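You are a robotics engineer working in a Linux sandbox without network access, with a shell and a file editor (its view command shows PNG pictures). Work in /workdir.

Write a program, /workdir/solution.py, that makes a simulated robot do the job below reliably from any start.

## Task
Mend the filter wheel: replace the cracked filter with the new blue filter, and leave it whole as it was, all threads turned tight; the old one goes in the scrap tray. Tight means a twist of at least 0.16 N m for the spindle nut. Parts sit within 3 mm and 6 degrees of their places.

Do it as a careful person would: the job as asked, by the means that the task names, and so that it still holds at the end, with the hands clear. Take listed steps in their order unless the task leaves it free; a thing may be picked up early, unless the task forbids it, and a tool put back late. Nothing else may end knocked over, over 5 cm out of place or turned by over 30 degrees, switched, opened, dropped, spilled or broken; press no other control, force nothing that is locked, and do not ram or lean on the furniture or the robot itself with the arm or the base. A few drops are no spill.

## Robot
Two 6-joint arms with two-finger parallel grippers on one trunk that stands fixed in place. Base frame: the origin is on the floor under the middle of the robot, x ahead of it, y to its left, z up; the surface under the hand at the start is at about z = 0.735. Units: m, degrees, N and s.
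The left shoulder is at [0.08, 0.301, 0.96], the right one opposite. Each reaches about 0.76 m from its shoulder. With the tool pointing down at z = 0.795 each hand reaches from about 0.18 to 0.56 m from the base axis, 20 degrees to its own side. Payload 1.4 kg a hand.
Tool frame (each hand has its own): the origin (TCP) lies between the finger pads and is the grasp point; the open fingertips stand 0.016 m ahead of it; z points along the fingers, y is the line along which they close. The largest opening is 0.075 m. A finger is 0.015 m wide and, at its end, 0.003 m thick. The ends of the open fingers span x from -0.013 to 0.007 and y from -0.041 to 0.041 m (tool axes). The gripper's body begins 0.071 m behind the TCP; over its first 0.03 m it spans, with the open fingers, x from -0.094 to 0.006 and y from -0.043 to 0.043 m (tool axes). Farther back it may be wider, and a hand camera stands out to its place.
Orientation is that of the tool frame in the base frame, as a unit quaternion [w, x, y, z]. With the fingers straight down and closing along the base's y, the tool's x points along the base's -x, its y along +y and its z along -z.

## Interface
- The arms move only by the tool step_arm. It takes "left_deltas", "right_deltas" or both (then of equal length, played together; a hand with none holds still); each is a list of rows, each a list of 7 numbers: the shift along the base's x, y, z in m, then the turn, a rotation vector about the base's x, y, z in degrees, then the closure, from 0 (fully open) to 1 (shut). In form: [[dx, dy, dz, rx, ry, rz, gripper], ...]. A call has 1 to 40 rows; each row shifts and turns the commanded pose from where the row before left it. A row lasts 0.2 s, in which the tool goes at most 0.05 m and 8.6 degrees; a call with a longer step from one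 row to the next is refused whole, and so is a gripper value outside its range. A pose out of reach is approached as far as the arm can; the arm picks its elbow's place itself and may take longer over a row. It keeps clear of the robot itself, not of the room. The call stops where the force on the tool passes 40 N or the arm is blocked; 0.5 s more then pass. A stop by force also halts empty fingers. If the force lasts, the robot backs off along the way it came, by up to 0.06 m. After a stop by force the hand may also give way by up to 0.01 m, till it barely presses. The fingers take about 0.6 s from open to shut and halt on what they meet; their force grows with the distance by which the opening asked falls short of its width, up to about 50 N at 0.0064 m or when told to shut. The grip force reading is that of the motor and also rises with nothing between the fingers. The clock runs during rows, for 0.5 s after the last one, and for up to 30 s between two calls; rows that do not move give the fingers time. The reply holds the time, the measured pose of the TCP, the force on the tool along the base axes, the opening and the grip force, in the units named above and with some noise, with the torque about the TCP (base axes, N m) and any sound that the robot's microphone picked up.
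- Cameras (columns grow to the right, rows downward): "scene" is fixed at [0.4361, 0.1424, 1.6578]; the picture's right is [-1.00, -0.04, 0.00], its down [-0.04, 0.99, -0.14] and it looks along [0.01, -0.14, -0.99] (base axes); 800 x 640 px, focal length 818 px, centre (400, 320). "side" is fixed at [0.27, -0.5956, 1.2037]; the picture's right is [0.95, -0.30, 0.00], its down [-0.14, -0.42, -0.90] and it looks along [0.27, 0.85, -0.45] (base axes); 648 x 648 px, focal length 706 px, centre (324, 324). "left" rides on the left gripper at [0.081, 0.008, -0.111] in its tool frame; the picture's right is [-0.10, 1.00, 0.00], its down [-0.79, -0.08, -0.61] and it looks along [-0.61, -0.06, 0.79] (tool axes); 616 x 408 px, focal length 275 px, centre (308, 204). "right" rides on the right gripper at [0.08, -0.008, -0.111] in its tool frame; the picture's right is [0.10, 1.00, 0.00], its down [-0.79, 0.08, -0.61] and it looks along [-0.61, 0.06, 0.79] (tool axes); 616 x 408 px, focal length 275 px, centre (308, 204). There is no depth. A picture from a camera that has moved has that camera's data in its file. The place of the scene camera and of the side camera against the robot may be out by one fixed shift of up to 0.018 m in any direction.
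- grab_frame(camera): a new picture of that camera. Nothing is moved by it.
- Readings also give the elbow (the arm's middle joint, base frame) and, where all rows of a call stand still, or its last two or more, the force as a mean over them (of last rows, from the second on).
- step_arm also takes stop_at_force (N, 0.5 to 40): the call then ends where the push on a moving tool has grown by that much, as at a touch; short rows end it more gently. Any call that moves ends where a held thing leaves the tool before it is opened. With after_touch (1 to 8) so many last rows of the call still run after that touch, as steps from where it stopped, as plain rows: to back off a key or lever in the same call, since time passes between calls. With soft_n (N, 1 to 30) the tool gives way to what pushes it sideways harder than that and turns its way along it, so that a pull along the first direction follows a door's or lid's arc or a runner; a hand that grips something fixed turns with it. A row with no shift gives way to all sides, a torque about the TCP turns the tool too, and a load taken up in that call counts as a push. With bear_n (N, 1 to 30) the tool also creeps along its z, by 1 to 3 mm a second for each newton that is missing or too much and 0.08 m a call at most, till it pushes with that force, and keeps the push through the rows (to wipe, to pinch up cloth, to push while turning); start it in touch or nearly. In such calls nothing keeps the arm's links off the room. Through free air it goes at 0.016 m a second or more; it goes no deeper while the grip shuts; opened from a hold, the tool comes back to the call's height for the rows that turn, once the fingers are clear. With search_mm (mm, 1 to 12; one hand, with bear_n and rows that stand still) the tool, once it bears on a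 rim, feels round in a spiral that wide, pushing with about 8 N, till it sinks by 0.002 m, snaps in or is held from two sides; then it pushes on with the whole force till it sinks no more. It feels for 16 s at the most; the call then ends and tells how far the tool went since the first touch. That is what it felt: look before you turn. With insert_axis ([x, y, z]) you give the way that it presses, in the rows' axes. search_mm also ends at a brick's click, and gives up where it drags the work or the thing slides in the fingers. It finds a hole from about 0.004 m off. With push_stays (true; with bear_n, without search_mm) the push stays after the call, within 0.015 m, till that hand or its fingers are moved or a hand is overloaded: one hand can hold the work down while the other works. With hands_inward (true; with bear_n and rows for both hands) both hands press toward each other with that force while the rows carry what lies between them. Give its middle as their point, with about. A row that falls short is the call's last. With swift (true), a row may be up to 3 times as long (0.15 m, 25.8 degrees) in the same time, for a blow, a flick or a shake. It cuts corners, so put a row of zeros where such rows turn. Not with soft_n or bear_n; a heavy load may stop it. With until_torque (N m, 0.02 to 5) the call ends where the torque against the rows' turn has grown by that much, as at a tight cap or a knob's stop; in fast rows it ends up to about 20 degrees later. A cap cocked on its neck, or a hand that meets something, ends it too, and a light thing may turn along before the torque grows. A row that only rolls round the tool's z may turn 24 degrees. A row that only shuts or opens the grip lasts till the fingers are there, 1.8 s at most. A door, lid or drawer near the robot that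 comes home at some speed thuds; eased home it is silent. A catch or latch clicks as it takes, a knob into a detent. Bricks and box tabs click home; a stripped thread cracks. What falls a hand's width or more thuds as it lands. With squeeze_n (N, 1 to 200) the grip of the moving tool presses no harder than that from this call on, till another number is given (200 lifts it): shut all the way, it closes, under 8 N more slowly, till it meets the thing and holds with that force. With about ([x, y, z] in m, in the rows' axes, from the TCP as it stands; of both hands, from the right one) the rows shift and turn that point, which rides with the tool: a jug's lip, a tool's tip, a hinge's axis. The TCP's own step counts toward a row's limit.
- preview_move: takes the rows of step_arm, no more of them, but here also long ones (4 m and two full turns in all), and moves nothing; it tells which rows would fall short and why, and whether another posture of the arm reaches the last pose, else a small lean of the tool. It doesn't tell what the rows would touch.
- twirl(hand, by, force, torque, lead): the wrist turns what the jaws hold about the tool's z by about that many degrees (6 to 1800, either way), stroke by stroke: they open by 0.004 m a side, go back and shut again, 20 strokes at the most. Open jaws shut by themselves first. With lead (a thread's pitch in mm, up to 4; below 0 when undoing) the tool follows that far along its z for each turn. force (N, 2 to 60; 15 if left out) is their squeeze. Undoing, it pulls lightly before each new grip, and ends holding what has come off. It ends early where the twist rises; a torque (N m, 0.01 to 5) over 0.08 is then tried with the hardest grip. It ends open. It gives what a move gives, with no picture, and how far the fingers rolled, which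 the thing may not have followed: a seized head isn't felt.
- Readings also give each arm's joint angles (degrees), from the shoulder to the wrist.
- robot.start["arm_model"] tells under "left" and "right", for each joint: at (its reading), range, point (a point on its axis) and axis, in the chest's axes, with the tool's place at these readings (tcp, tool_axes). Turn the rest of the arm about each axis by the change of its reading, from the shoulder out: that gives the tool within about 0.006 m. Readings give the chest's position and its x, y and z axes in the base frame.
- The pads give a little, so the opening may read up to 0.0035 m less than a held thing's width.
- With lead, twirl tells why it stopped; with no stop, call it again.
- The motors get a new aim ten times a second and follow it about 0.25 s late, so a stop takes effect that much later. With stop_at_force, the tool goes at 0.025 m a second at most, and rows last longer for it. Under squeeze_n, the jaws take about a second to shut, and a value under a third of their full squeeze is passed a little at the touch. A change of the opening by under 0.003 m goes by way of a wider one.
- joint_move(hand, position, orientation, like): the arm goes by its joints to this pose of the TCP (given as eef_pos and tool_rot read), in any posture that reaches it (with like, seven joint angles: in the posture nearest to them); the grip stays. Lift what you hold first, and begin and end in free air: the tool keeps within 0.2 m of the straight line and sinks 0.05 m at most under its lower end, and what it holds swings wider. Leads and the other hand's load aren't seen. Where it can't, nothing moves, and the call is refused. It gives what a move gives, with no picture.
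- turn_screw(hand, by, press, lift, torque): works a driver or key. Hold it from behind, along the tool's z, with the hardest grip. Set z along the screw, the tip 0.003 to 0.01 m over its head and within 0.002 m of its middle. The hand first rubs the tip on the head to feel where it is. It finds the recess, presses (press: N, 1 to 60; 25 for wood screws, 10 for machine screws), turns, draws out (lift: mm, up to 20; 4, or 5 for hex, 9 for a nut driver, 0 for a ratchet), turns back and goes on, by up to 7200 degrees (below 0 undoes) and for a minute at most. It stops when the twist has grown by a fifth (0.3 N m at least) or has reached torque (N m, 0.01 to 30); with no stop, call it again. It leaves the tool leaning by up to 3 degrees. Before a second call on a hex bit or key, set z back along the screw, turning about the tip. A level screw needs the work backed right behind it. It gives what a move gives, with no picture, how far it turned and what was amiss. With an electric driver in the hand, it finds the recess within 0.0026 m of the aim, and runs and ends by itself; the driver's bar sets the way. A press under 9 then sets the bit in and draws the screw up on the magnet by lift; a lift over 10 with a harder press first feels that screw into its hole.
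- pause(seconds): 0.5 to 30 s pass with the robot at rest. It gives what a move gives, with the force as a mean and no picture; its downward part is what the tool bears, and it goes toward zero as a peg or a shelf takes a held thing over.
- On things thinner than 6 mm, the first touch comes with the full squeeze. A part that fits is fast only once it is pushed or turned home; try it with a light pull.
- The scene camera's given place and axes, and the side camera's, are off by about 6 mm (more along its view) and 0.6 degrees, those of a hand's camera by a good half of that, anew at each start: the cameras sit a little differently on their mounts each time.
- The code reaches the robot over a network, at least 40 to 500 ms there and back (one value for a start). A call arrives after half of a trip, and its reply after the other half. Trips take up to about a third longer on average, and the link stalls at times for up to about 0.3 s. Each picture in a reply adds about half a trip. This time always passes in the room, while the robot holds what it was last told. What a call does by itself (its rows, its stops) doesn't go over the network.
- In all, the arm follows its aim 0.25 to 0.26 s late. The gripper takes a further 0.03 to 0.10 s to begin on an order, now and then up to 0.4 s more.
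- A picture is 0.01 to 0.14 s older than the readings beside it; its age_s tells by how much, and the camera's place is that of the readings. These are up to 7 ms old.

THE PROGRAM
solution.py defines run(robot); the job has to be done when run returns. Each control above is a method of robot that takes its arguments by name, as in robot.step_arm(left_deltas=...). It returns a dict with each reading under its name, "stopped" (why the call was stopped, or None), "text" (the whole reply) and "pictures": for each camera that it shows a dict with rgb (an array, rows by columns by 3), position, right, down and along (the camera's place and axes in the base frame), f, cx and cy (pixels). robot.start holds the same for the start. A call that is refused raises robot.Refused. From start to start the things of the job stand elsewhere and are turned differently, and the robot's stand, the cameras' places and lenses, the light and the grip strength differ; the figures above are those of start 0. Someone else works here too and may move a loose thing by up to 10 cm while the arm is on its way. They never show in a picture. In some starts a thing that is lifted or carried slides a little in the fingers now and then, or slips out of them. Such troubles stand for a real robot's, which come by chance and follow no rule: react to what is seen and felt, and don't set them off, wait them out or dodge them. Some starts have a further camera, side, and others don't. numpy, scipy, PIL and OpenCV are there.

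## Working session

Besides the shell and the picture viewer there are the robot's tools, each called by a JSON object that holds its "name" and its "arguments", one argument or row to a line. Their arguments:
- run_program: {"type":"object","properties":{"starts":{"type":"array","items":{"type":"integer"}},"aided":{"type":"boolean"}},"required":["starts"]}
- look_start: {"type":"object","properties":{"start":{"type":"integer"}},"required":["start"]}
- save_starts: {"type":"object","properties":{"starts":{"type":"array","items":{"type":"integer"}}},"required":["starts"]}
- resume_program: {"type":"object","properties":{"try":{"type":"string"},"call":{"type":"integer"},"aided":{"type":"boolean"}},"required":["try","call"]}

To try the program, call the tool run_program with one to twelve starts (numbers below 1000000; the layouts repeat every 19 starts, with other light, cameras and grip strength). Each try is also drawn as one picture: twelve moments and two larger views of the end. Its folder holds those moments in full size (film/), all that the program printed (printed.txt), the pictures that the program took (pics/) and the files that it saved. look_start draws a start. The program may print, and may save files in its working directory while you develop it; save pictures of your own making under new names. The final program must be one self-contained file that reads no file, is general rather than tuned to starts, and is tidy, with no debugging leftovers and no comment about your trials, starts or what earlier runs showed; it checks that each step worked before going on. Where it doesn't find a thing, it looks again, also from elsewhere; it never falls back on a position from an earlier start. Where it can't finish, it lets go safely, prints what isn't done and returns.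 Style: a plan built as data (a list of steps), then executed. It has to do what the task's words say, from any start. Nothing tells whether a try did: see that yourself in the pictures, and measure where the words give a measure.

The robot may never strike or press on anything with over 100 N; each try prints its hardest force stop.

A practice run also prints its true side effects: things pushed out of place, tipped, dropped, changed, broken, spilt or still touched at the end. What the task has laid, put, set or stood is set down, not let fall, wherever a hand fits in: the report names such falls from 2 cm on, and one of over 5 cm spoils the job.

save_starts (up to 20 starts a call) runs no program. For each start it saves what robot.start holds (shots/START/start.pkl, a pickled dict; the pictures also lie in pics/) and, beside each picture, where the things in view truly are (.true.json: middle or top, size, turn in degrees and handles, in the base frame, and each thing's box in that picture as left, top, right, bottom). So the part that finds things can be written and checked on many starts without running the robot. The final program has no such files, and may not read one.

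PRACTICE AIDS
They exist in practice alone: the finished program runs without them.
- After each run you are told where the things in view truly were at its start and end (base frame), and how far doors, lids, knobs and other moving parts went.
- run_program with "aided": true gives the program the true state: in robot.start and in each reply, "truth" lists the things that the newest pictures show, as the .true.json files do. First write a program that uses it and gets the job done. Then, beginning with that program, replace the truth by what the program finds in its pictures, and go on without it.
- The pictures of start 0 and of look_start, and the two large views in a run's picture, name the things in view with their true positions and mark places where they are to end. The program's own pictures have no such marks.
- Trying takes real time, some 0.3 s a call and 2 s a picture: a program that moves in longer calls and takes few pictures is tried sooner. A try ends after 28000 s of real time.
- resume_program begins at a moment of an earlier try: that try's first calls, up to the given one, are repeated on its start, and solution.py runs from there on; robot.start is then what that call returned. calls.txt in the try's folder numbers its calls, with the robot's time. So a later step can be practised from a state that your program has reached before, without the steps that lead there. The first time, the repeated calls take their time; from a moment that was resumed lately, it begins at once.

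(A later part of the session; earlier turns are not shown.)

```bash
cd /workdir && ls && cat build.sh && cat src/a_geom.py src/b_vision.py
```

```text
__pycache__
ba.py
build.sh
fing.pkl
fing.py
fit1.py
fit2.py
handfit.py
kin.py
lib.py
mont.py
ortho.py
pics
runs
shots
show.py
solution.py
src
start0
t.py
tab.py
trk.py
v
z.py
cat src/a_geom.py src/b_vision.py src/c_kin.py src/d_shapes.py src/dev.py src/${1:-exp}.py > solution.py; python3 -m py_compile solution.py
from functools import cached_property

import cv2
import numpy as np
from scipy.spatial.transform import Rotation

inv = np.linalg.inv
norm = np.linalg.norm
MM = 0.001
UP = np.array([0.0, 0.0, 1.0])
TABLE = 0.735
BENCH = np.mgrid[0.14:0.86:0.01, -0.5:0.62:0.01].reshape(2, -1).T


# ---------------------------------------------------------------- poses

def pose(rot=None, at=(0, 0, 0)):
    matrix = np.eye(4)
    if rot is not None:
        matrix[:3, :3] = rot
    matrix[:3, 3] = at
    return matrix


def turn(vector):
    """Rotation matrix of a rotation vector in degrees."""
    return Rotation.from_rotvec(np.array(vector, float), degrees=True).as_matrix()


def turn_of(rot):
    return Rotation.from_matrix(rot).as_rotvec(degrees=True)


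def spun(degrees):
    return pose(turn(UP * degrees))


def shift(x=0.0, y=0.0, z=0.0):
    return pose(at=(x, y, z))


def carry(frame, points):
    return np.asarray(points) @ frame[:3, :3].T + frame[:3, 3]


def heading(vector):
    return np.degrees(np.arctan2(vector[1], vector[0]))


def wrap(degrees, period=360.0):
    return (degrees + period / 2) % period - period / 2


def unit(vectors):
    return vectors / np.maximum(norm(vectors, axis=-1, keepdims=True), 1e-12)


def tool_turn(yaw, lean):
    """Fingers down, leaning out by `lean` towards the heading `yaw`."""
    return turn(UP * yaw) @ turn([0, -lean, 0]) @ np.diag([-1.0, 1.0, -1.0])


# ---------------------------------------------------------------- pictures

class View:
    """A picture with its camera; `fingers` masks what the hand itself hides."""

    def __init__(self, picture, camera=None):
        axes = np.array([picture["right"], picture["down"], picture["along"]]).T
        self.given = pose(Rotation.from_matrix(axes).as_matrix(), picture["position"])
        self.camera = self.given if camera is None else camera
        self.rgb = np.asarray(picture["rgb"])
        self.image = cv2.GaussianBlur(self.rgb.astype(np.float32), (0, 0), 0.6)
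        self.focal = picture["f"]
        self.centre = np.array([picture["cx"], picture["cy"]]) - 0.5
        self.fingers = np.zeros(self.rgb.shape[:2], np.uint8)

    @property
    def eye(self):
        return self.camera[:3, 3]

    def project(self, points):
        local = (np.asarray(points) - self.eye) @ self.camera[:3, :3]
        return local[..., :2] / np.maximum(local[..., 2:], 1e-3) * self.focal + self.centre

    def ground(self, pixels, z):
        """Where the rays through these pixels meet the level plane at height z."""
        rays = np.c_[(pixels - self.centre) / self.focal, np.ones(len(pixels))] @ self.camera[:3, :3].T
        return self.eye + rays * ((z - self.eye[2]) / np.minimum(rays[:, 2], -1e-3))[:, None]

    def normals(self, points, tangents):
        along = unit(self.project(points + 1e-4 * tangents) - self.project(points))
        return np.stack([along[..., 1], -along[..., 0]], -1)

    def shows(self, pixels, margin=4):
        size = np.array(self.rgb.shape[1::-1])
        inside = ((pixels > margin) & (pixels < size - 1 - margin)).all(-1)
        index = np.clip(pixels, 0, size - 1).astype(int)
        return inside & (self.fingers[index[..., 1], index[..., 0]] == 0)

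    def sample(self, pixels, image=None, fast=False):
        pixels = np.asarray(pixels, np.float32)
        flat = pixels.reshape(-1, pixels.shape[-2], 2)
        image = self.image if image is None else image
        values = cv2.remap(image, flat[..., 0], flat[..., 1], cv2.INTER_LINEAR if fast else cv2.INTER_CUBIC,
                           borderMode=cv2.BORDER_REPLICATE)
        return values.reshape(pixels.shape[:-1] + image.shape[2:])

    @cached_property
    def table(self):
        """Mask of the bare table top: the largest smooth, colourless region."""
        level = np.log(cv2.GaussianBlur(self.image, (0, 0), 1.0) + 8)
        slope = np.hypot(cv2.Sobel(level, -1, 1, 0), cv2.Sobel(level, -1, 0, 1)).max(2) / 8
        smooth = (slope < 0.016) & (self.fingers == 0) & (np.ptp(level, axis=2) < 0.45)
        smooth = cv2.morphologyEx(smooth.astype(np.uint8), cv2.MORPH_OPEN, np.ones((3, 3), np.uint8))
        count, labels = cv2.connectedComponents(smooth, connectivity=4)
        pixels = self.project(np.c_[BENCH, np.full(len(BENCH), TABLE)])
        column, row = pixels[self.shows(pixels)].astype(int).T
        votes = np.bincount(labels[row, column], minlength=count + 1)
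        votes[0] = 0
        return (labels == votes.argmax()) & (votes.max() > 0)

    @cached_property
    def colours(self):
        """Hue (degrees), saturation and brightness, with the table as the white."""
        white = np.median(self.image[self.table if self.table.sum() > 500 else self.fingers == 0], axis=0)
        return cv2.cvtColor(self.image / np.maximum(white, 1), cv2.COLOR_RGB2HSV)

    def edges(self, pixels, normals, reach):
        """Offset and strength of the best edge within `reach` pixels along each normal."""
        steps = np.arange(-reach - 1, reach + 1.01, 0.5)
        across = np.c_[-normals[:, 1], normals[:, 0]][:, None]
        line = pixels[:, None] + steps[None, :, None] * normals[:, None]
        profile = sum(self.sample(line + side * across) for side in (-0.7, 0, 0.7)) / 3
        slope = norm(profile[:, 2:] - profile[:, :-2], axis=2)
        steps = steps[1:-1]
        inner = slope[:, 1:-1]
        peaks = (inner >= slope[:, :-2]) & (inner >= slope[:, 2:])
        merit = peaks * inner * np.exp(-0.5 * (steps[1:-1] / (0.8 * reach)) ** 2)
        rows, best = np.arange(len(pixels)), merit.argmax(1) + 1
        before, peak, after = (slope[rows, best + k] for k in (-1, 0, 1))
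        offset = steps[best] + 0.25 * (before - after) / np.minimum(before - 2 * peak + after, -1e-6)
        return offset, peak * (merit.max(1) > 0)


NEAR, FAR = 1, -1


def circle(radius, z, only=0, at=(0.0, 0.0), spacing=2.0 * MM):
    """Points, tangents and sides of a level edge; `only` keeps its NEAR or FAR half."""
    count = int(np.clip(2 * np.pi * radius / spacing, 14, 110))
    angle = np.arange(count) * 2 * np.pi / count
    cos, sin = np.cos(angle), np.sin(angle)
    return (np.c_[at[0] + radius * cos, at[1] + radius * sin, np.full(count, z)],
            np.c_[-sin, cos, np.zeros(count)], np.full(count, only))


def segment(start, end, count, only=0):
    start, end = np.array(start, float), np.array(end, float)
    share = (np.arange(count)[:, None] + 0.5) / count
    return start + share * (end - start), np.tile(unit(end - start), (count, 1)), np.full(count, only)


def joined(pieces):
    return tuple(np.concatenate(part) for part in zip(*pieces))


def hidden(points, eye, drums, slack=0.6 * MM):
    """Which points lie behind upright drums (x, y, radius, foot, top) as seen from `eye`."""
    ray = eye - points
    rise = np.where(abs(ray[:, 2]) < 1e-6, 1e-6, ray[:, 2])
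    result = np.zeros(len(points), bool)
    for x, y, radius, foot, top in drums:
        enter = np.clip((foot + abs(slack) / 2 - points[:, 2]) / rise, 0, 1)
        leave = np.clip((top - slack - points[:, 2]) / rise, 0, 1)
        off = points[:, :2] - (x, y)
        nearest = np.clip(-(off * ray[:, :2]).sum(1) / ((ray[:, :2] ** 2).sum(1) + 1e-12), enter, leave)
        result |= (leave > enter) & (norm(off + nearest[:, None] * ray[:, :2], axis=1) < radius - slack)
    return result


class Shape:
    """A rigid thing: its edges, the drums that hide edges, and drums whose flanks show."""

    def __init__(self, edges, drums, flanks=()):
        self.edges, self.drums, self.flanks = list(edges), list(drums), list(flanks)

    def __add__(self, other):
        return Shape(self.edges + other.edges, self.drums + other.drums, self.flanks + other.flanks)

    def contour(self, eye):
        """All edge points and tangents, and which of them face an eye in the shape's frame."""
        pieces = list(self.edges)
        for x, y, radius, foot, top in self.flanks:
            distance = norm(eye[:2] - (x, y))
            if distance > 1.5 * radius:
                for side in (-1, 1):
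                    angle = np.arctan2(eye[1] - y, eye[0] - x) + side * np.arccos(radius / distance)
                    u, v = x + radius * np.cos(angle), y + radius * np.sin(angle)
                    pieces.append(segment((u, v, foot), (u, v, top), max(2, int((top - foot) / (2.6 * MM)))))
        points, tangents, only = joined(pieces)
        facing = only * (np.cross(tangents, UP) * (eye - points)).sum(1) >= 0
        return points, tangents, facing & ~hidden(points, eye, self.drums)

    def seen(self, view, place, others=()):
        points, tangents, seen = self.contour(carry(inv(place), view.eye))
        placed = carry(place, points)
        seen &= view.shows(view.project(placed))
        for shape, where in others:
            back = inv(where)
            seen &= ~hidden(carry(back, placed), carry(back, view.eye), shape.drums, -1.5 * MM)
        return points, tangents, seen

    def outline(self, view, place, others=()):
        """The edge points, with tangents, that the view shows of the thing at `place`."""
        points, tangents, seen = self.seen(view, place, others)
        return points[seen], tangents[seen]


class Fit:
    """A place found in a picture, the share of the outline that matched, and its scatter."""

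    def __init__(self, place, share, count, scatter):
        self.place, self.share, self.count, self.scatter = place, share, count, scatter


def nudged(place, change):
    return place @ pose(turn(change[:3]), change[3:])


def track(view, shape, guess, spread, others=(), reaches=(5, 4, 3, 2, 2), start=None):
    """Fit a shape's edges to a picture. `spread` is the prior about `guess`: three
    turns (degrees) and three shifts (m) in the shape's own axes."""
    spread = np.array(spread, float)
    relative = np.eye(4) if start is None else inv(guess) @ start
    change = np.r_[turn_of(relative[:3, :3]), relative[:3, 3]]
    probes = np.diag([1e-3] * 3 + [1e-6] * 3)
    for reach in reaches:
        place = nudged(guess, change)
        points, tangents = shape.outline(view, place, others)
        if len(points) < 10:
            return Fit(guess, 0.0, 0, spread)
        pixels = view.project(carry(place, points))
        normals = view.normals(carry(place, points), tangents @ place[:3, :3].T)
        offset, strength = view.edges(pixels, normals, reach)
        found = pixels + offset[:, None] * normals
        trust = np.clip((strength - 3) / 12, 0, 1)

        def misfit(trial):
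            return ((view.project(carry(nudged(guess, trial), points)) - found) * normals).sum(1)

        base = misfit(change)
        slopes = np.array([(misfit(change + probe) - base) / probe.sum() for probe in probes]).T
        step = np.zeros(6)
        for _ in range(6):
            error = base + slopes @ step
            weight = trust / (1 + (error / (0.2 * reach)) ** 2) / 0.4 ** 2
            normal = slopes.T @ (weight[:, None] * slopes) + np.diag(spread ** -2.0)
            step = -np.linalg.solve(normal, slopes.T @ (weight * base) + change / spread ** 2)
        change = change + step
    matched = (abs(base + slopes @ step) < 0.6) & (strength > 5)
    return Fit(nudged(guess, change), matched.mean(), int(matched.sum()), np.sqrt(np.diag(inv(normal))))


def comb(view, shape, guess, span, yaws=(0,), others=()):
    """Slide and spin a shape about a guess; its best place on a grid, and that score (0 to 1)."""
    pitch = 1.4 * norm(view.eye - guess[:3, 3]) / view.focal
    line = np.arange(-span, span + 1e-9, max(pitch, span / 22))
    grid = np.array([(x, y, 0) for x in line for y in line])
    best = guess, 0.0
    for yaw in yaws:
        place = pose(turn(UP * yaw) @ guess[:3, :3], guess[:3, 3])
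        points, tangents = shape.outline(view, place, others)
        if len(points) < 15:
            continue
        thin = slice(None, None, 1 + len(points) // 120)
        points, tangents = carry(place, points[thin]), tangents[thin] @ place[:3, :3].T
        pixels, out = view.project(points + grid[:, None]), 1.3 * view.normals(points, tangents)
        step = norm(view.sample(pixels + out, fast=True) - view.sample(pixels - out, fast=True), axis=-1)
        score = (step / (step + 12)).mean(1)
        if score.max() > best[1]:
            best = pose(at=grid[score.argmax()]) @ place, score.max()
    return best


# ---------------------------------------------------------------- the hand in its own picture

MOUNT = {"left": pose(turn([-28.488, -31.356, 91.734]), (0.0805, 0.0080, -0.1107)),
         "right": pose(turn([-30.596, -27.718, 81.108]), (0.0805, -0.0078, -0.1106))}
FINGER = MM * np.array([[-41.9, 1.8, -27.0], [-7.6, -0.3, 11.5], [5.8, 0.2, 16.45],
                        [7.05, 2.7, 16.15], [7.2, 7.5, -11.9], [7.4, 21.7, -46.0]])
FULL_OPENING = 0.075


def finger_corners(side, opening):
    return (FINGER + (0, opening / 2, 0)) * (1, side, 1)


def finger_edges(opening):
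    """Outline points of both fingers in the tool's frame; normals point off the finger."""
    pieces = []
    for side in (-1, 1):
        corners = finger_corners(side, opening)
        for k, count in enumerate((16, 6, 2, 12, 16)):
            points, tangents, _ = segment(corners[k], corners[k + 1], count)
            pieces.append((points, side * tangents))
    return joined(pieces)


def mask_fingers(view, tool, opening):
    height, width = view.fingers.shape
    lowest = height
    for side in (-1, 1):
        corners = view.project(carry(tool, finger_corners(side, opening)))
        lowest = min(lowest, corners[0, 1] - 3)
        feet = [(corners[-1, 0] + side * 70, corners[-1, 1] + 60), (corners[0, 0], height)]
        cv2.fillPoly(view.fingers, [np.int32(np.round(np.vstack([corners, feet])))], 1)
    view.fingers[int(lowest):, width // 6:-width // 8] = 1
    view.fingers = cv2.dilate(view.fingers, np.ones((5, 5), np.uint8))


def find_mount(side, shots):
    """The camera's true place on the hand, from (picture, opening) pairs; None if unclear."""
    nominal = MOUNT[side]
    views = [(View(picture, nominal), *finger_edges(opening)) for picture, opening in shots]
    grid = np.mgrid[-10:10.1:1.25, -10:10.1:1.25, -10:10.1:1.25].reshape(3, -1).T * MM
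    contrast = 0
    for view, points, tangents in views:
        grey = cv2.GaussianBlur(view.image.mean(2), (0, 0), 1.5)
        pixels, out = view.project(points - grid[:, None]), 2 * view.normals(points, tangents)
        step = view.sample(pixels + out, grey) - view.sample(pixels - out, grey)
        contrast = contrast + np.clip(step, -20, 60).sum(1)
    change = np.r_[0, 0, 0, grid[contrast.argmax()]]
    spread = np.array([0.25] * 3 + [2.5 * MM] * 3)
    probes = np.diag([1e-3] * 3 + [1e-6] * 3)

    def mounted(trial):
        return pose(turn(trial[:3]) @ nominal[:3, :3], nominal[:3, 3] + trial[3:])

    def pixels_at(trial):
        for view, _, _ in views:
            view.camera = mounted(trial)
        return [view.project(points) for view, points, _ in views]

    for reach in (4, 3, 2, 2, 2):
        pixels = pixels_at(change)
        normals = [view.normals(points, tangents) for view, points, tangents in views]
        found = [view.edges(p, n, reach) for (view, _, _), p, n in zip(views, pixels, normals)]
        offset, strength = (np.concatenate(part) for part in zip(*found))
        pixels, normals = np.vstack(pixels), np.vstack(normals)
        slopes = np.array([((np.vstack(pixels_at(change + probe)) - pixels) * normals).sum(1) / probe.sum()
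                           for probe in probes]).T
        step = np.zeros(6)
        for _ in range(6):
            weight = (strength > 10) / (1 + ((slopes @ step - offset) / (0.15 * reach)) ** 2) / 0.3 ** 2
            normal = slopes.T @ (weight[:, None] * slopes) + np.diag(spread ** -2.0)
            step = np.linalg.solve(normal, slopes.T @ (weight * offset) - change / spread ** 2)
        change = change + step
    matched = (abs(slopes @ step - offset) < 0.6) & (strength > 10)
    return mounted(change) if matched.mean() > 0.55 else None
```

```bash
cd /workdir && cat src/c_kin.py src/d_shapes.py src/dev.py lib.py show.py
```

```text
# ---------------------------------------------------------------- reach

ARM_FOOT = {"left": np.array([0.06, 0.3, 0.96]), "right": np.array([0.06, -0.3, 0.96])}
UPPER_ARM, FOREARM, FOREARM_KINK = 0.264, 0.2523, 13.76


def joint_slack(side, tool):
    """Degrees left to the nearest joint limit at this tool pose; negative out of reach."""
    wrist = carry(tool, (-0.044, 0, -0.1663)) - ARM_FOOT[side]
    out = unit(wrist * (1, 1, 0))
    across = np.cross(UP, out)
    fingers = tool[:3, 2]
    link = unit(fingers - (fingers @ across) * across)
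    reach = wrist - 0.074 * link - 0.02 * out
    span = norm(reach)
    if span >= UPPER_ARM + FOREARM:
        return -1000 * (span - UPPER_ARM - FOREARM) - 10
    elbow = np.arccos((span ** 2 - UPPER_ARM ** 2 - FOREARM ** 2) / (2 * UPPER_ARM * FOREARM))
    shoulder = (np.arctan2(reach @ out, reach[2])
                - np.arctan2(FOREARM * np.sin(elbow), UPPER_ARM + FOREARM * np.cos(elbow)))
    pitch = np.degrees(np.arctan2(link @ out, link[2]) - shoulder - elbow) - FOREARM_KINK
    roll = np.degrees(np.arccos(np.clip(tool[:3, 0] @ np.cross(across, link), -1, 1)))
    return min(88 - abs(wrap(pitch)), 118 - roll, (np.degrees(elbow) - 10) / 2, 161 - np.degrees(elbow))


def joint_lines(side, tool):
    """A point on each joint's axis, and that axis, from the shoulder to the wrist."""
    foot, fingers = ARM_FOOT[side], tool[:3, 2]
    wrist = carry(tool, (-0.044, 0, -0.1663))
    out = unit((wrist - foot) * (1, 1, 0))
    across = np.cross(UP, out)
    link = unit(fingers - (fingers @ across) * across)
    shoulder, knuckle = foot + 0.02 * out, wrist - 0.074 * link
    span = min(norm(knuckle - shoulder), UPPER_ARM + FOREARM - 1e-6)
    line = unit(knuckle - shoulder)
    along = (span ** 2 + UPPER_ARM ** 2 - FOREARM ** 2) / (2 * span)
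    elbow = shoulder + along * line + np.sqrt(UPPER_ARM ** 2 - along ** 2) * np.cross(line, across)
    return [(foot, UP), (shoulder, across), (elbow, across), (knuckle, across),
            (wrist, np.cross(across, link)), (wrist, fingers)]


class Calibration:
    """Where the tool truly is, given its reading: joint offsets and sag, fitted to
    sightings of the module, plus what the newest sighting left unexplained."""

    NOISE = np.array([0.15] * 3 + [0.7 * MM] * 3)

    def __init__(self, side):
        self.side = side
        self.sightings = []
        self.weights = np.zeros(self.effects(pose(tool_turn(0, 0), ARM_FOOT[side] + (0.3, 0, 0))).shape[1])
        self.rest = np.zeros(6)

    def effects(self, reading):
        at, mass = reading[:3, 3], carry(reading, (-0.04, 0, -0.12))
        lines = joint_lines(self.side, reading)
        screws = [np.r_[axis, np.radians(np.cross(axis, at - point))] for point, axis in lines]
        sags = [4 * screw * (np.cross(UP, mass - point) @ axis)
                for screw, (point, axis) in zip(screws[1:5], lines[1:5])]
        shifts = [np.r_[0, 0, 0, 8 * MM * axis] for axis in np.eye(3)]
        mount = [np.r_[0, 0, 0, 0.4 * MM * axis] for axis in reading[:3, :3].T]
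        return np.array([2.5 * screw for screw in screws] + sags + shifts + mount).T

    def learn(self, reading, truth, doubt):
        error = np.r_[turn_of(truth[:3, :3] @ reading[:3, :3].T), truth[:3, 3] - reading[:3, 3]]
        effects, noise = self.effects(reading), np.hypot(self.NOISE, doubt)
        self.sightings.append((reading[:3, 3], reading[:3, 2], effects / noise[:, None], error / noise))
        alike = [sum(norm(at - a) < 0.02 and norm(way - w) < 0.1 for a, w, _, _ in self.sightings)
                 for at, way, _, _ in self.sightings]
        rows = np.vstack([s[2] / np.sqrt(n) for s, n in zip(self.sightings, alike)])
        values = np.concatenate([s[3] / np.sqrt(n) for s, n in zip(self.sightings, alike)])
        self.weights = np.linalg.solve(rows.T @ rows + np.eye(rows.shape[1]), rows.T @ values)
        self.rest = (error - effects @ self.weights) * (self.NOISE / noise) ** 2

    def truth(self, reading):
        error = self.effects(reading) @ self.weights + self.rest
        return pose(turn(error[:3]) @ reading[:3, :3], reading[:3, 3] + error[3:])

    def reading(self, truth):
        reading = truth
        for _ in range(4):
            reading = reading @ inv(self.truth(reading)) @ truth
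        return reading


# ---------------------------------------------------------------- the parts
# Each shape stands on its own origin; sizes are in millimetres.

def rim(radius, z, only=0, at=(0, 0), spacing=2.0):
    return circle(radius * MM, z * MM, only, np.multiply(at, MM), spacing * MM)


def drum(radius, foot, top, at=(0, 0)):
    return tuple(MM * np.array([*at, radius, foot, top]))


def square(half, z, only):
    corners = [MM * np.array([half * x, half * y, z]) for x, y in CORNERS]
    return [segment(corners[k - 1], corners[k], 30, only) for k in range(4)]


def ring_shape(z=0.0, at=(0, 0), spacing=2.0):
    return Shape([rim(15.8, z, NEAR, at, spacing), rim(15.8, z + 12.6, FAR, at, spacing)],
                 [drum(15.8, z, z + 12.6, at)], [drum(15.75, z + 1, z + 12, at)])


CORNERS = [(-1, -1), (1, -1), (1, 1), (-1, 1)]
SLOTS = [45 * turn(UP * angle)[:2, 0] for angle in range(270, 630, 60)]
PLATE = Shape(square(79.8, 20.5, FAR) + square(79.25, 1.9, NEAR) + [rim(66, 31.5)]
              + [rim(3.8, 23.4, 0, (69.07 * x, 69.07 * y)) for x, y in CORNERS], [drum(66, 26, 31.5)])
OPEN_MODULE = sum((ring_shape(43, at, 2.5) + Shape([], [drum(15, 32, 38, at)]) for at in SLOTS[1:]),
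                  PLATE + Shape([rim(9.75, 55.4)], [drum(9.7, 32, 55.4), drum(4, 55.4, 103),
                                                    drum(18, 32, 60, SLOTS[0])]))
SHUT_MODULE = PLATE + Shape([rim(64.05, 59.9, FAR)] + [rim(13.37, 60, 0, at, 3) for at in SLOTS],
                            [drum(64, 55, 59.9), drum(19.5, 60, 76), drum(23, 76, 90), drum(14, 90, 115)]
                            + [drum(17, 32, 56, at) for at in SLOTS])
NUT = Shape([rim(12.1, 18, spacing=1.5), rim(13.15, 7, NEAR, spacing=1.5), rim(3.3, 18)],
            [drum(12.1, 7, 18)], [drum(13.3, 8, 16)])
PULLEY = Shape([rim(22.25, 14), rim(22.25, 0.3, NEAR), rim(3.45, 14)], [drum(22.25, 0.3, 14)],
               [drum(22.5, 1, 13)])
COVER = Shape([rim(64, 4), rim(19, 19.75), rim(18.85, 4, NEAR), rim(3.6, 20)]
              + [rim(13.37, 4, 0, at, 2.5) for at in SLOTS],
              [drum(18.85, 4, 19.75), drum(64, 0, 4)], [drum(18.85, 5, 19)])
RING = ring_shape()
FILTER = Shape([rim(12.4, 0, NEAR, spacing=1.5), rim(12.2, 17.2, FAR, spacing=1.5)],
               [drum(12.2, 0, 17.2)], [drum(12.5, 1, 16)])


import pickle, time
np.set_printoptions(precision=2,suppress=True,linewidth=200)
LOG=open('log.txt','w'); SHOTS=[]
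def log(*a): print(*a,file=LOG,flush=True)
def keep(tag,view,**k):
    SHOTS.append(dict(tag=tag,rgb=view.rgb,camera=view.camera,given=view.given,fingers=view.fingers,f=view.focal,centre=view.centre,**k))
def dump(): pickle.dump(SHOTS,open('shots.pkl','wb'))
def truth(r,name):
    return [(t['centre'],t['yaw'],t['tilt']) for t in r.get('truth',[]) if t['name']==name]
class Arm:
    def __init__(s,robot,side):
        s.robot=robot;s.side=side;s.grip=0.;s.cal=Calibration(side);s.note(robot.start);s.mount=MOUNT[side];s.bias=np.zeros(3)
    def note(s,r):
        s.r=r;q=r[s.side+'_tool_rot']
        s.read=pose(Rotation.from_quat([*q[1:],q[0]]).as_matrix(),r[s.side+'_eef_pos']);s.opening=r[s.side+'_grip_width']
        s.force=np.array(r[s.side+'_wrist_force']);s.torque=np.array(r[s.side+'_wrist_torque']);return r
    @property
    def tool(s): return s.cal.truth(s.read)
    def step(s,rows,**k):
        return s.note(s.robot.step_arm(**{s.side+'_deltas':[[float(v) for v in r] for r in rows]},**k))
    def path(s,poses,still=0,**k):
        R=[s.read]+[s.cal.reading(p) for p in poses]
        return s.step([[*(b[:3,3]-a[:3,3]),*turn_of(b[:3,:3]@a[:3,:3].T),s.grip] for a,b in zip(R,R[1:])]+[[0]*6+[s.grip]]*still,**k)
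    def move(s,goal,pace=.02,**k):
        t=s.tool;d=goal[:3,3]-t[:3,3];w=turn_of(goal[:3,:3]@t[:3,:3].T)
        n=int(min(40,max(1,np.ceil(norm(d)/pace),np.ceil(norm(w)/6))))
        return s.path([pose(turn(w*i/n)@t[:3,:3],t[:3,3]+d*i/n) for i in range(1,n+1)],**k)
    def settle(s,goal,tol=.5*MM,pace=.02):
        for i in range(6):
            s.move(goal,pace)
            if norm(goal[:3,3]-s.tool[:3,3])<tol:break
    def jaws(s,opening,**k):
        s.grip=float(np.clip((.0752-opening)/.0752,0,1));return s.step([[0]*6+[s.grip]],**k)
    def shot(s):
        s.f=s.robot.grab_frame(camera=s.side);return s.f['pictures'][s.side]
    def look(s):
        v=View(s.shot());s.read=v.read=v.given@inv(MOUNT[s.side]);v.tool=s.tool;v.camera=v.tool@s.mount;mask_fingers(v,v.tool,s.opening);return v
    def sight(s,W,shape,span=0,others=(),tag='s'):
        v=s.look()
        f=track(v,shape,W,WIDE,others,reaches=(6,6,5,4,3,2,2),start=coarse(v,shape,W,span,others) if span else None)
        if f.share>.6:
            s.cal.learn(s.read,W@inv(f.place)@v.tool,f.scatter);v.tool=s.tool;v.camera=v.tool@s.mount
        else: log('BAD SIGHT',f.share)
        keep(tag,v,tool=v.tool,W=W,opening=s.opening,share=f.share,marks=[v.project(carry(W,shape.outline(v,W,others)[0]))]);return v
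    def calibrate(s):
        sh=[]
        for w in(.03,.075):
            s.jaws(w);sh.append((s.shot(),s.opening))
        s.mount=find_mount(s.side,sh);log('mount',(s.mount[:3,3]-MOUNT[s.side][:3,3])*1e3)
    def state(s,W=np.eye(4)): return f"t={s.r['clock']} p={(s.tool[:3,3]-W[:3,3])*1e3} F={s.force} M={s.torque} w={s.opening*1e3:.1f} g={s.r[s.side+'_grasp_force']}"+(f" stop={s.r['stopped']}" if s.r['stopped'] else '')+''.join(' | '+l for l in s.r['text'].split('\n') if not l.startswith(('left_','right_','chest','clock','left joints','right joints')))
def coarse(view,shape,guess,span=.015,others=()):
    pts,tg=shape.outline(view,guess,others);P=carry(guess,pts);n=view.normals(P,tg@guess[:3,:3].T)
    g=np.arange(-span,span+1e-6,.001);grid=np.array([(x,y,z) for x in g for y in g for z in(-.006,0,.006)])
    U=view.project(P+grid[:,None]);im=cv2.GaussianBlur(view.image,(0,0),1)
    sc=np.minimum(norm(view.sample(U+n,im)-view.sample(U-n,im),axis=-1),40).sum(1)
    return pose(at=grid[sc.argmax()])@guess
WIDE=[5,5,5,.02,.02,.02]
def err(a,b):
    d=inv(b)@a;return f"{d[:3,3]*1e3} {turn_of(d[:3,:3])}"

def begin(robot):
    a=Arm(robot,'left');a.calibrate()
    (c,yaw,_),=truth(robot.start,'filter module');W=pose(turn(UP*yaw),(c[0],c[1],.735))
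    h=heading(W[:3,3]-(.06,.3,0))
    a.move(pose(tool_turn(h,12),W[:3,3]+turn(UP*h)@(-.06,0,.17)));a.sight(W,COVERED,.03)
    for yw in(40,-40):
        a.move(pose(tool_turn(h+yw,18),W[:3,3]+(0,0,.15)));a.sight(W,COVERED,.01)
    return a,W,h
def at(W,yaw,lean,z,back=.002,xy=(0,0)):
    return pose(tool_turn(yaw,lean),W[:3,3]+(xy[0],xy[1],z)+turn(UP*yaw)@(-back,0,0))
def tr(a,*names): return ' '.join(f"{n}:{truth(a.f,n)}" for n in names)
def yaw_of(t): return heading(np.cross(t[:3,1],UP))
def rel(a,poses,**k):
    R=[a.cal.reading(p) for p in poses]
    return a.step([[*(q[:3,3]-p[:3,3]),*turn_of(q[:3,:3]@p[:3,:3].T),a.grip] for p,q in zip(R,R[1:])],**k)
def resume0(robot,W,shape,span=.01):
    a=Arm(robot,'left');a.mount=pickle.load(open('/workdir/runs/005_start12/shots.pkl','rb'))[0]['mount']
    a.grip=float(np.clip((.0752-a.opening)/.0752,0,1))
    return a
class Count:
    def __init__(s,robot): s._r=robot;s.n=0;s.start=robot.start;s.Refused=robot.Refused
    def __getattr__(s,k):
        f=getattr(s._r,k)
        def g(**kw): s.n+=1;return f(**kw)
        return g
def save_state(name,robot,a,**k):
    pickle.dump(dict(n=robot.n,mount=a.mount,grip=a.grip,cal=a.cal.__dict__,read=a.read,k=k),open(f'state_{name}.pkl','wb'));log('STATE',name,robot.n)
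def load_state(path,robot):
    d=pickle.load(open('/workdir/runs/'+path,'rb'));a=Arm(robot,'left');a.mount=d['mount'];a.grip=d['grip'];a.cal.__dict__.update(d['cal']);robot.n=d['n'];return a,d['k']
def run(robot):
    try: go(Count(robot))
    finally: dump()
def down(a,goal,force=4,pace=.002,slack=.011,**k):
    for i in range(5):
        r=a.move(goal,pace,stop_at_force=force,**k);log('  down',a.state()[:110],'STOP' if a.r['stopped'] else '')
        if a.tool[2,3]-goal[2,3]<slack:break
def snap(a,tag,*names):
    v=a.look();keep(tag,v,tool=v.tool,opening=a.opening,truth=a.f.get('truth'));log(tag,tr(a,*names));return v
def park(a,xy,yawrel,L,z,name,op):
    P=np.array([*xy,.735]);hp=heading(P-(.06,.3,0));Wp=pose(None,P)
    a.move(at(Wp,hp+yawrel,L,.17));a.move(at(Wp,hp+yawrel,L,z+.025));snap(a,'above',name)
    down(a,at(Wp,hp+yawrel,L,z-.008));snap(a,'down',name)
    a.jaws(op);a.move(at(Wp,hp+yawrel,L,z+.035));snap(a,'parked',name)
    a.move(at(Wp,hp+yawrel,L,.17));snap(a,'high',name)
def pt(W,x,y): return pose(None,carry(W,(x,y,0)))

COVERED=SHUT_MODULE;BARE=OPEN_MODULE
def inhand(a,v,shape,held,spread=(2,2,2,.002,.002,.002)):
    f=track(v,shape,v.tool@held,spread,reaches=(6,5,4,3,2,2));return inv(v.tool)@f.place,f
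def both(a,W,mshape,shape,held,tag='both'):
    v=a.look();held,f=inhand(a,v,shape,held)
    m=track(v,mshape,W,WIDE,[(shape,v.tool@held)],reaches=(6,6,5,4,3,2,2))
    if m.share>.6: a.cal.learn(a.read,W@inv(m.place)@v.tool,m.scatter)
    part=W@inv(m.place)@f.place
    keep(tag,v,tool=v.tool,W=m.place,part=f.place,marks=[v.project(carry(m.place,mshape.outline(v,m.place,[(shape,f.place)])[0])),v.project(carry(f.place,shape.outline(v,f.place)[0]))])
    return held,part,(round(m.share,2),round(f.share,2))
def perr(part,goal): return f"d={(part[:3,3]-goal[:3,3])*1e3} tilt={np.degrees(part[:2,2])} yaw={wrap(heading(part[:3,0])-heading(goal[:3,0])):.1f}"
import pickle,glob,sys,os
exec(open('/workdir/src/a_geom.py').read());exec(open('/workdir/src/b_vision.py').read());exec(open('/workdir/src/c_kin.py').read());exec(open('/workdir/src/d_shapes.py').read())
from mont import montage
np.set_printoptions(precision=2,suppress=True,linewidth=200)
def shots(run): return pickle.load(open(sorted(glob.glob('/workdir/runs/'+run+'*'))[0]+'/shots.pkl','rb'))
def view_of(s):
    g=s['given'];c=s['centre']+.5
    rgb=s['rgb'] if isinstance(s['rgb'],np.ndarray) else cv2.imdecode(np.frombuffer(s['rgb'],np.uint8),1)
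    v=View(dict(right=g[:3,0],down=g[:3,1],along=g[:3,2],position=g[:3,3],rgb=rgb,f=s['f'],cx=c[0],cy=c[1]),s['camera']);v.fingers=s['fingers'] if isinstance(s['fingers'],np.ndarray) else cv2.imdecode(np.frombuffer(s['fingers'],np.uint8),0);v.tool=s.get('tool');return v
def draw(v,sets,box=None,z=3,label=''):
    x0,y0,x1,y1=box or (0,0,*v.rgb.shape[1::-1]);x0,y0=max(0,int(x0)),max(0,int(y0))
    i=v.rgb[y0:int(y1),x0:int(x1),::-1];i=(255*(i/255.)**0.7).astype(np.uint8);i=cv2.resize(i,None,fx=z,fy=z,interpolation=cv2.INTER_CUBIC)
    for P,col in zip(sets,[(0,255,0),(0,255,255),(255,0,255),(0,0,255)]*9):
        for u in P: cv2.circle(i,tuple(np.round((u-[x0,y0]+.5)*z-.5).astype(int).tolist()),1,col,-1)
    cv2.putText(i,label,(4,18),0,.6,(0,255,255),2);return i
def adjust(build,P,prior,obs,rounds=(3,3,2,2,2,2),verbose=True):
    """P: dict mm; prior: dict sigma mm (default 1); obs: list of dict(v,place,spread,others,kind)"""
    names=list(P);P0=dict(P);P=dict(P)
    for o in obs:o['guess']=o['place'].copy()
    for reach in rounds:
        H=np.diag([prior.get(n,1.)**-2. for n in names]);g=H@np.array([P[n]-P0[n] for n in names])
        for o in obs:
            v=o['v'];mk=lambda Q:build({k:x*MM for k,x in Q.items()},o.get('kind'))
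            sh=mk(P);f=track(v,sh,o['guess'],o['spread'],o.get('others',()),reaches=(reach,reach,2),start=o['place']);o['place']=pl=f.place;o['fit']=f;o['shape']=sh
            pts,tg,seen=sh.seen(v,pl,o.get('others',()));pts,tg=pts[seen],tg[seen];eye=carry(inv(pl),v.eye)
            U=v.project(carry(pl,pts));N=v.normals(carry(pl,pts),tg@pl[:3,:3].T);off,st=v.edges(U,N,reach)
            w=np.clip((st-3)/12,0,1)/(1+(off/(.2*reach))**2)/.4**2
            A=[]
            for n in names:
                q=mk({**P,n:P[n]+1e-4}).contour(eye)[0]
                A.append(((v.project(carry(pl,q[seen]))-U)*N).sum(1)/1e-4 if len(q)==len(seen) else 0*off)
            A=np.array(A).T
            B=np.array([((v.project(carry(nudged(pl,p),pts))-U)*N).sum(1)/p.sum() for p in np.diag([1e-3]*3+[1e-6]*3)]).T
            BB=inv(B.T@(w[:,None]*B)+np.diag(np.array(o['spread'],float)**-2));AB=A.T@(w[:,None]*B)
            H+=A.T@(w[:,None]*A)-AB@BB@AB.T;g+=A.T@(w*-off)
        d=-np.linalg.solve(H,g)
        for n,x in zip(names,d):P[n]+=x
    if verbose:
        print(' '.join(f"{n}={P[n]:.2f}({s:.2f})" for n,s in zip(names,np.sqrt(np.diag(inv(H))))));print('shares',np.array([o['fit'].share for o in obs]))
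    return P
def sheet(obs,half=None,z=3,cols=4):
    ims=[]
    for o in obs:
        U=o['v'].project(carry(o['place'],o['shape'].outline(o['v'],o['place'],o.get('others',()))[0]));c=(U.max(0)+U.min(0))/2
        ims.append(draw(o['v'],[U],(c[0]-half,c[1]-half,c[0]+half,c[1]+half),z,f"{o['fit'].share:.2f}"))
    cv2.imwrite('/workdir/v/a.png',montage(ims,cols))
import sys,pickle,glob,cv2,numpy as np
from mont import *
# usage: show.py run idx,idx,.. x0 y0 x1 y1 zoom cols
run=sorted(glob.glob('runs/*'))[-1] if sys.argv[1]=='last' else sorted(glob.glob('runs/'+sys.argv[1]+'*'))[0]
S=pickle.load(open(run+'/shots.pkl','rb'))
if len(sys.argv)==2: print(' '.join(f"{i}:{s['tag']}" for i,s in enumerate(S)));sys.exit()
idx=[int(i) for i in sys.argv[2].split(',')]
x0,y0,x1,y1,z,cols=map(float,sys.argv[3:9]) if len(sys.argv)>3 else (158,0,458,280,2,3)
ims=[]
for k in idx:
    s=S[k];i=s['rgb'] if isinstance(s['rgb'],np.ndarray) else cv2.imdecode(np.frombuffer(s['rgb'],np.uint8),1)
    i=i[int(y0):int(y1),int(x0):int(x1),::-1];i=(255*(i/255.)**0.75).astype(np.uint8)
    i=cv2.resize(i,None,fx=z,fy=z,interpolation=cv2.INTER_CUBIC)
    for col,P in zip([(0,255,0),(0,255,255),(255,0,255)],s.get('marks',[])):
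        for u in P: cv2.circle(i,tuple(np.round((u-[x0,y0]+.5)*z-.5).astype(int).tolist()),1,col,-1)
    cv2.putText(i,f"{k}:{s['tag']}",(4,18),0,.6,(0,255,255),2);ims.append(i)
cv2.imwrite('v/a.png',montage(ims,int(cols)))
```

```bash
cd /workdir && cat src/exp.py; cat mont.py; ls runs; ls shots; ls shots/0 shots/0/pics; cat shots/0/pics/*scene*.true.json | head -c 3500
```

```text
def go(robot):
    a=Arm(robot,'left');b=Arm(robot,'right')
    b.move(pose(tool_turn(-10,0),(.27,-.42,.98)),.04)
    a.move(pose(tool_turn(0,0),(.27,.30,.98)),.04)
    a.calibrate();keep('near',a.look())
    a.move(pose(tool_turn(-20,22),(.33,.24,.99)),.04);keep('module',a.look())
    a.move(pose(tool_turn(-38,27),(.38,.05,1.0)),.04);keep('right',a.look())
    a.move(pose(tool_turn(-45,0),(.29,.08,.98)),.04);keep('rnear',a.look())
    a.move(pose(tool_turn(10,0),(.27,.42,.98)),.04)
    for c in('scene','side'):
        if c in robot.start['pictures']: keep(c,View(robot.grab_frame(camera=c)['pictures'][c]))
    b.calibrate()
    b.move(pose(tool_turn(20,27),(.40,-.2,.95)),.04);keep('fromright',b.look())
import cv2, numpy as np
def montage(ims, cols):
    h=max(i.shape[0] for i in ims); w=max(i.shape[1] for i in ims)
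    rows=(len(ims)+cols-1)//cols
    M=np.zeros((rows*h,cols*w,3),np.uint8)
    for k,i in enumerate(ims):
        M[(k//cols)*h:(k//cols)*h+i.shape[0],(k%cols)*w:(k%cols)*w+i.shape[1]]=i
    return M
002_start0
003_start0
003_start1
003_start2
003_start3
003_start4
003_start5
004_start0
005_start12
005_start15
005_start5
005_start7
006_start0
007_start0
008_start0
009_start0
010_start0
011_start0
013_start0
014_start0
015_start0
016_start0
017_start5
018_start0
018_start10
018_start16
018_start17
018_start5
018_start9
0
1
10
11
12
13
14
15
16
17
18
19
2
24
28
3
4
43
47
5
6
62
7
8
9
shots/0:
pics
start.pkl

shots/0/pics:
000_left.json
000_left.png
000_left.true.json
000_right.json
000_right.png
000_right.true.json
000_scene.json
000_scene.png
000_scene.true.json
000_side.json
000_side.png
000_side.true.json
{"time_s": 0.0, "things": [{"name": "filter module", "centre": [0.49, 0.202, 0.786], "size": [0.16, 0.16, 0.103], "yaw": -94.0, "tilt": 0, "foot_top_z": [0.735, 0.838], "box": [264, 405, 431, 575]}, {"name": "blue filter", "centre": [0.583, 0.045, 0.744], "size": [0.025, 0.025, 0.018], "yaw": -150.0, "tilt": 0, "foot_top_z": [0.735, 0.753], "box": [261, 328, 286, 352]}, {"name": "baffle ring", "centre": [0.445, 0.205, 0.786], "size": [0.032, 0.032, 0.017], "yaw": -94.0, "tilt": 0, "foot_top_z": [0.778, 0.795], "box": [377, 483, 404, 509]}, {"name": "teal filter", "centre": [0.465, 0.165, 0.776], "size": [0.025, 0.025, 0.018], "yaw": -94.0, "tilt": 0, "foot_top_z": [0.767, 0.785], "box": [364, 445, 383, 464]}, {"name": "baffle ring", "centre": [0.465, 0.165, 0.786], "size": [0.032, 0.032, 0.017], "yaw": -94.0, "tilt": 0, "foot_top_z": [0.778, 0.795], "box": [360, 442, 386, 468]}, {"name": "green filter", "centre": [0.51, 0.162, 0.776], "size": [0.025, 0.025, 0.018], "yaw":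 -94.0, "tilt": 0, "foot_top_z": [0.767, 0.785], "box": [321, 440, 339, 459]}, {"name": "baffle ring", "centre": [0.51, 0.162, 0.786], "size": [0.032, 0.032, 0.017], "yaw": -94.0, "tilt": 0, "foot_top_z": [0.778, 0.795], "box": [317, 437, 343, 463]}, {"name": "yellow filter", "centre": [0.535, 0.199, 0.776], "size": [0.025, 0.025, 0.018], "yaw": -94.0, "tilt": 0, "foot_top_z": [0.767, 0.785], "box": [294, 476, 312, 495]}, {"name": "baffle ring", "centre": [0.535, 0.199, 0.786], "size": [0.032, 0.032, 0.017], "yaw": -94.0, "tilt": 0, "foot_top_z": [0.778, 0.795], "box": [290, 472, 316, 499]}, {"name": "red filter", "centre": [0.515, 0.239, 0.776], "size": [0.025, 0.025, 0.018], "yaw": -94.0, "tilt": 0, "foot_top_z": [0.767, 0.785], "box": [311, 518, 329, 536]}, {"name": "baffle ring", "centre": [0.515, 0.239, 0.786], "size": [0.032, 0.032, 0.017], "yaw": -94.0, "tilt": 0, "foot_top_z": [0.778, 0.795], "box": [307, 514, 333, 541]}, {"name": "purple filter", "centre": [0.47, 0.242, 0.776], "size": [0.025, 0.025, 0.018], "yaw": -94.0, "tilt": 0, "foot_top_z": [0.767, 0.785], "box": [354, 523, 373, 542]}, {"name": "baffle ring", "centre": [0.47, 0.242, 0.786], "size": [0.032, 0.032, 0.017], "yaw": -94.0, "tilt": 0, "foot_top_z": [0.778, 0.795], "box": [351, 519, 377, 546]}, {"name": "wheel cover", "centre": [0.49, 0.202, 0.801], "size": [0.128, 0.126, 0.02], "yaw": -94.0, "tilt": 0, "foot_top_z": [0.791, 0.811], "box": [283, 427, 409, 556]}, {"name": "belt pulley", "centre": [0.49, 0.202, 0.818], "size": [0.044, 0.044, 0.014], "yaw": -94.0, "tilt": 0, "foot_top_z": [0.811, 0.825], "box": [322, 469, 368, 516]}, {"name": "spindle nut", "centre": [0.49, 0.202, 0.834], "size": [0.026, 0.026, 0.018], "yaw": -94.0, "tilt": 0, "foot_top_z": [0.825, 0.843], "box": [330, 480, 358, 508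]}]}
```

```bash
cd /workdir && python3 show.py 018_start0 && python3 show.py 018_start0 0,1,2,3,6 0 0 616 408 1 3
```

```text
0:near 1:module 2:right 3:rnear 4:scene 5:side 6:fromright
```

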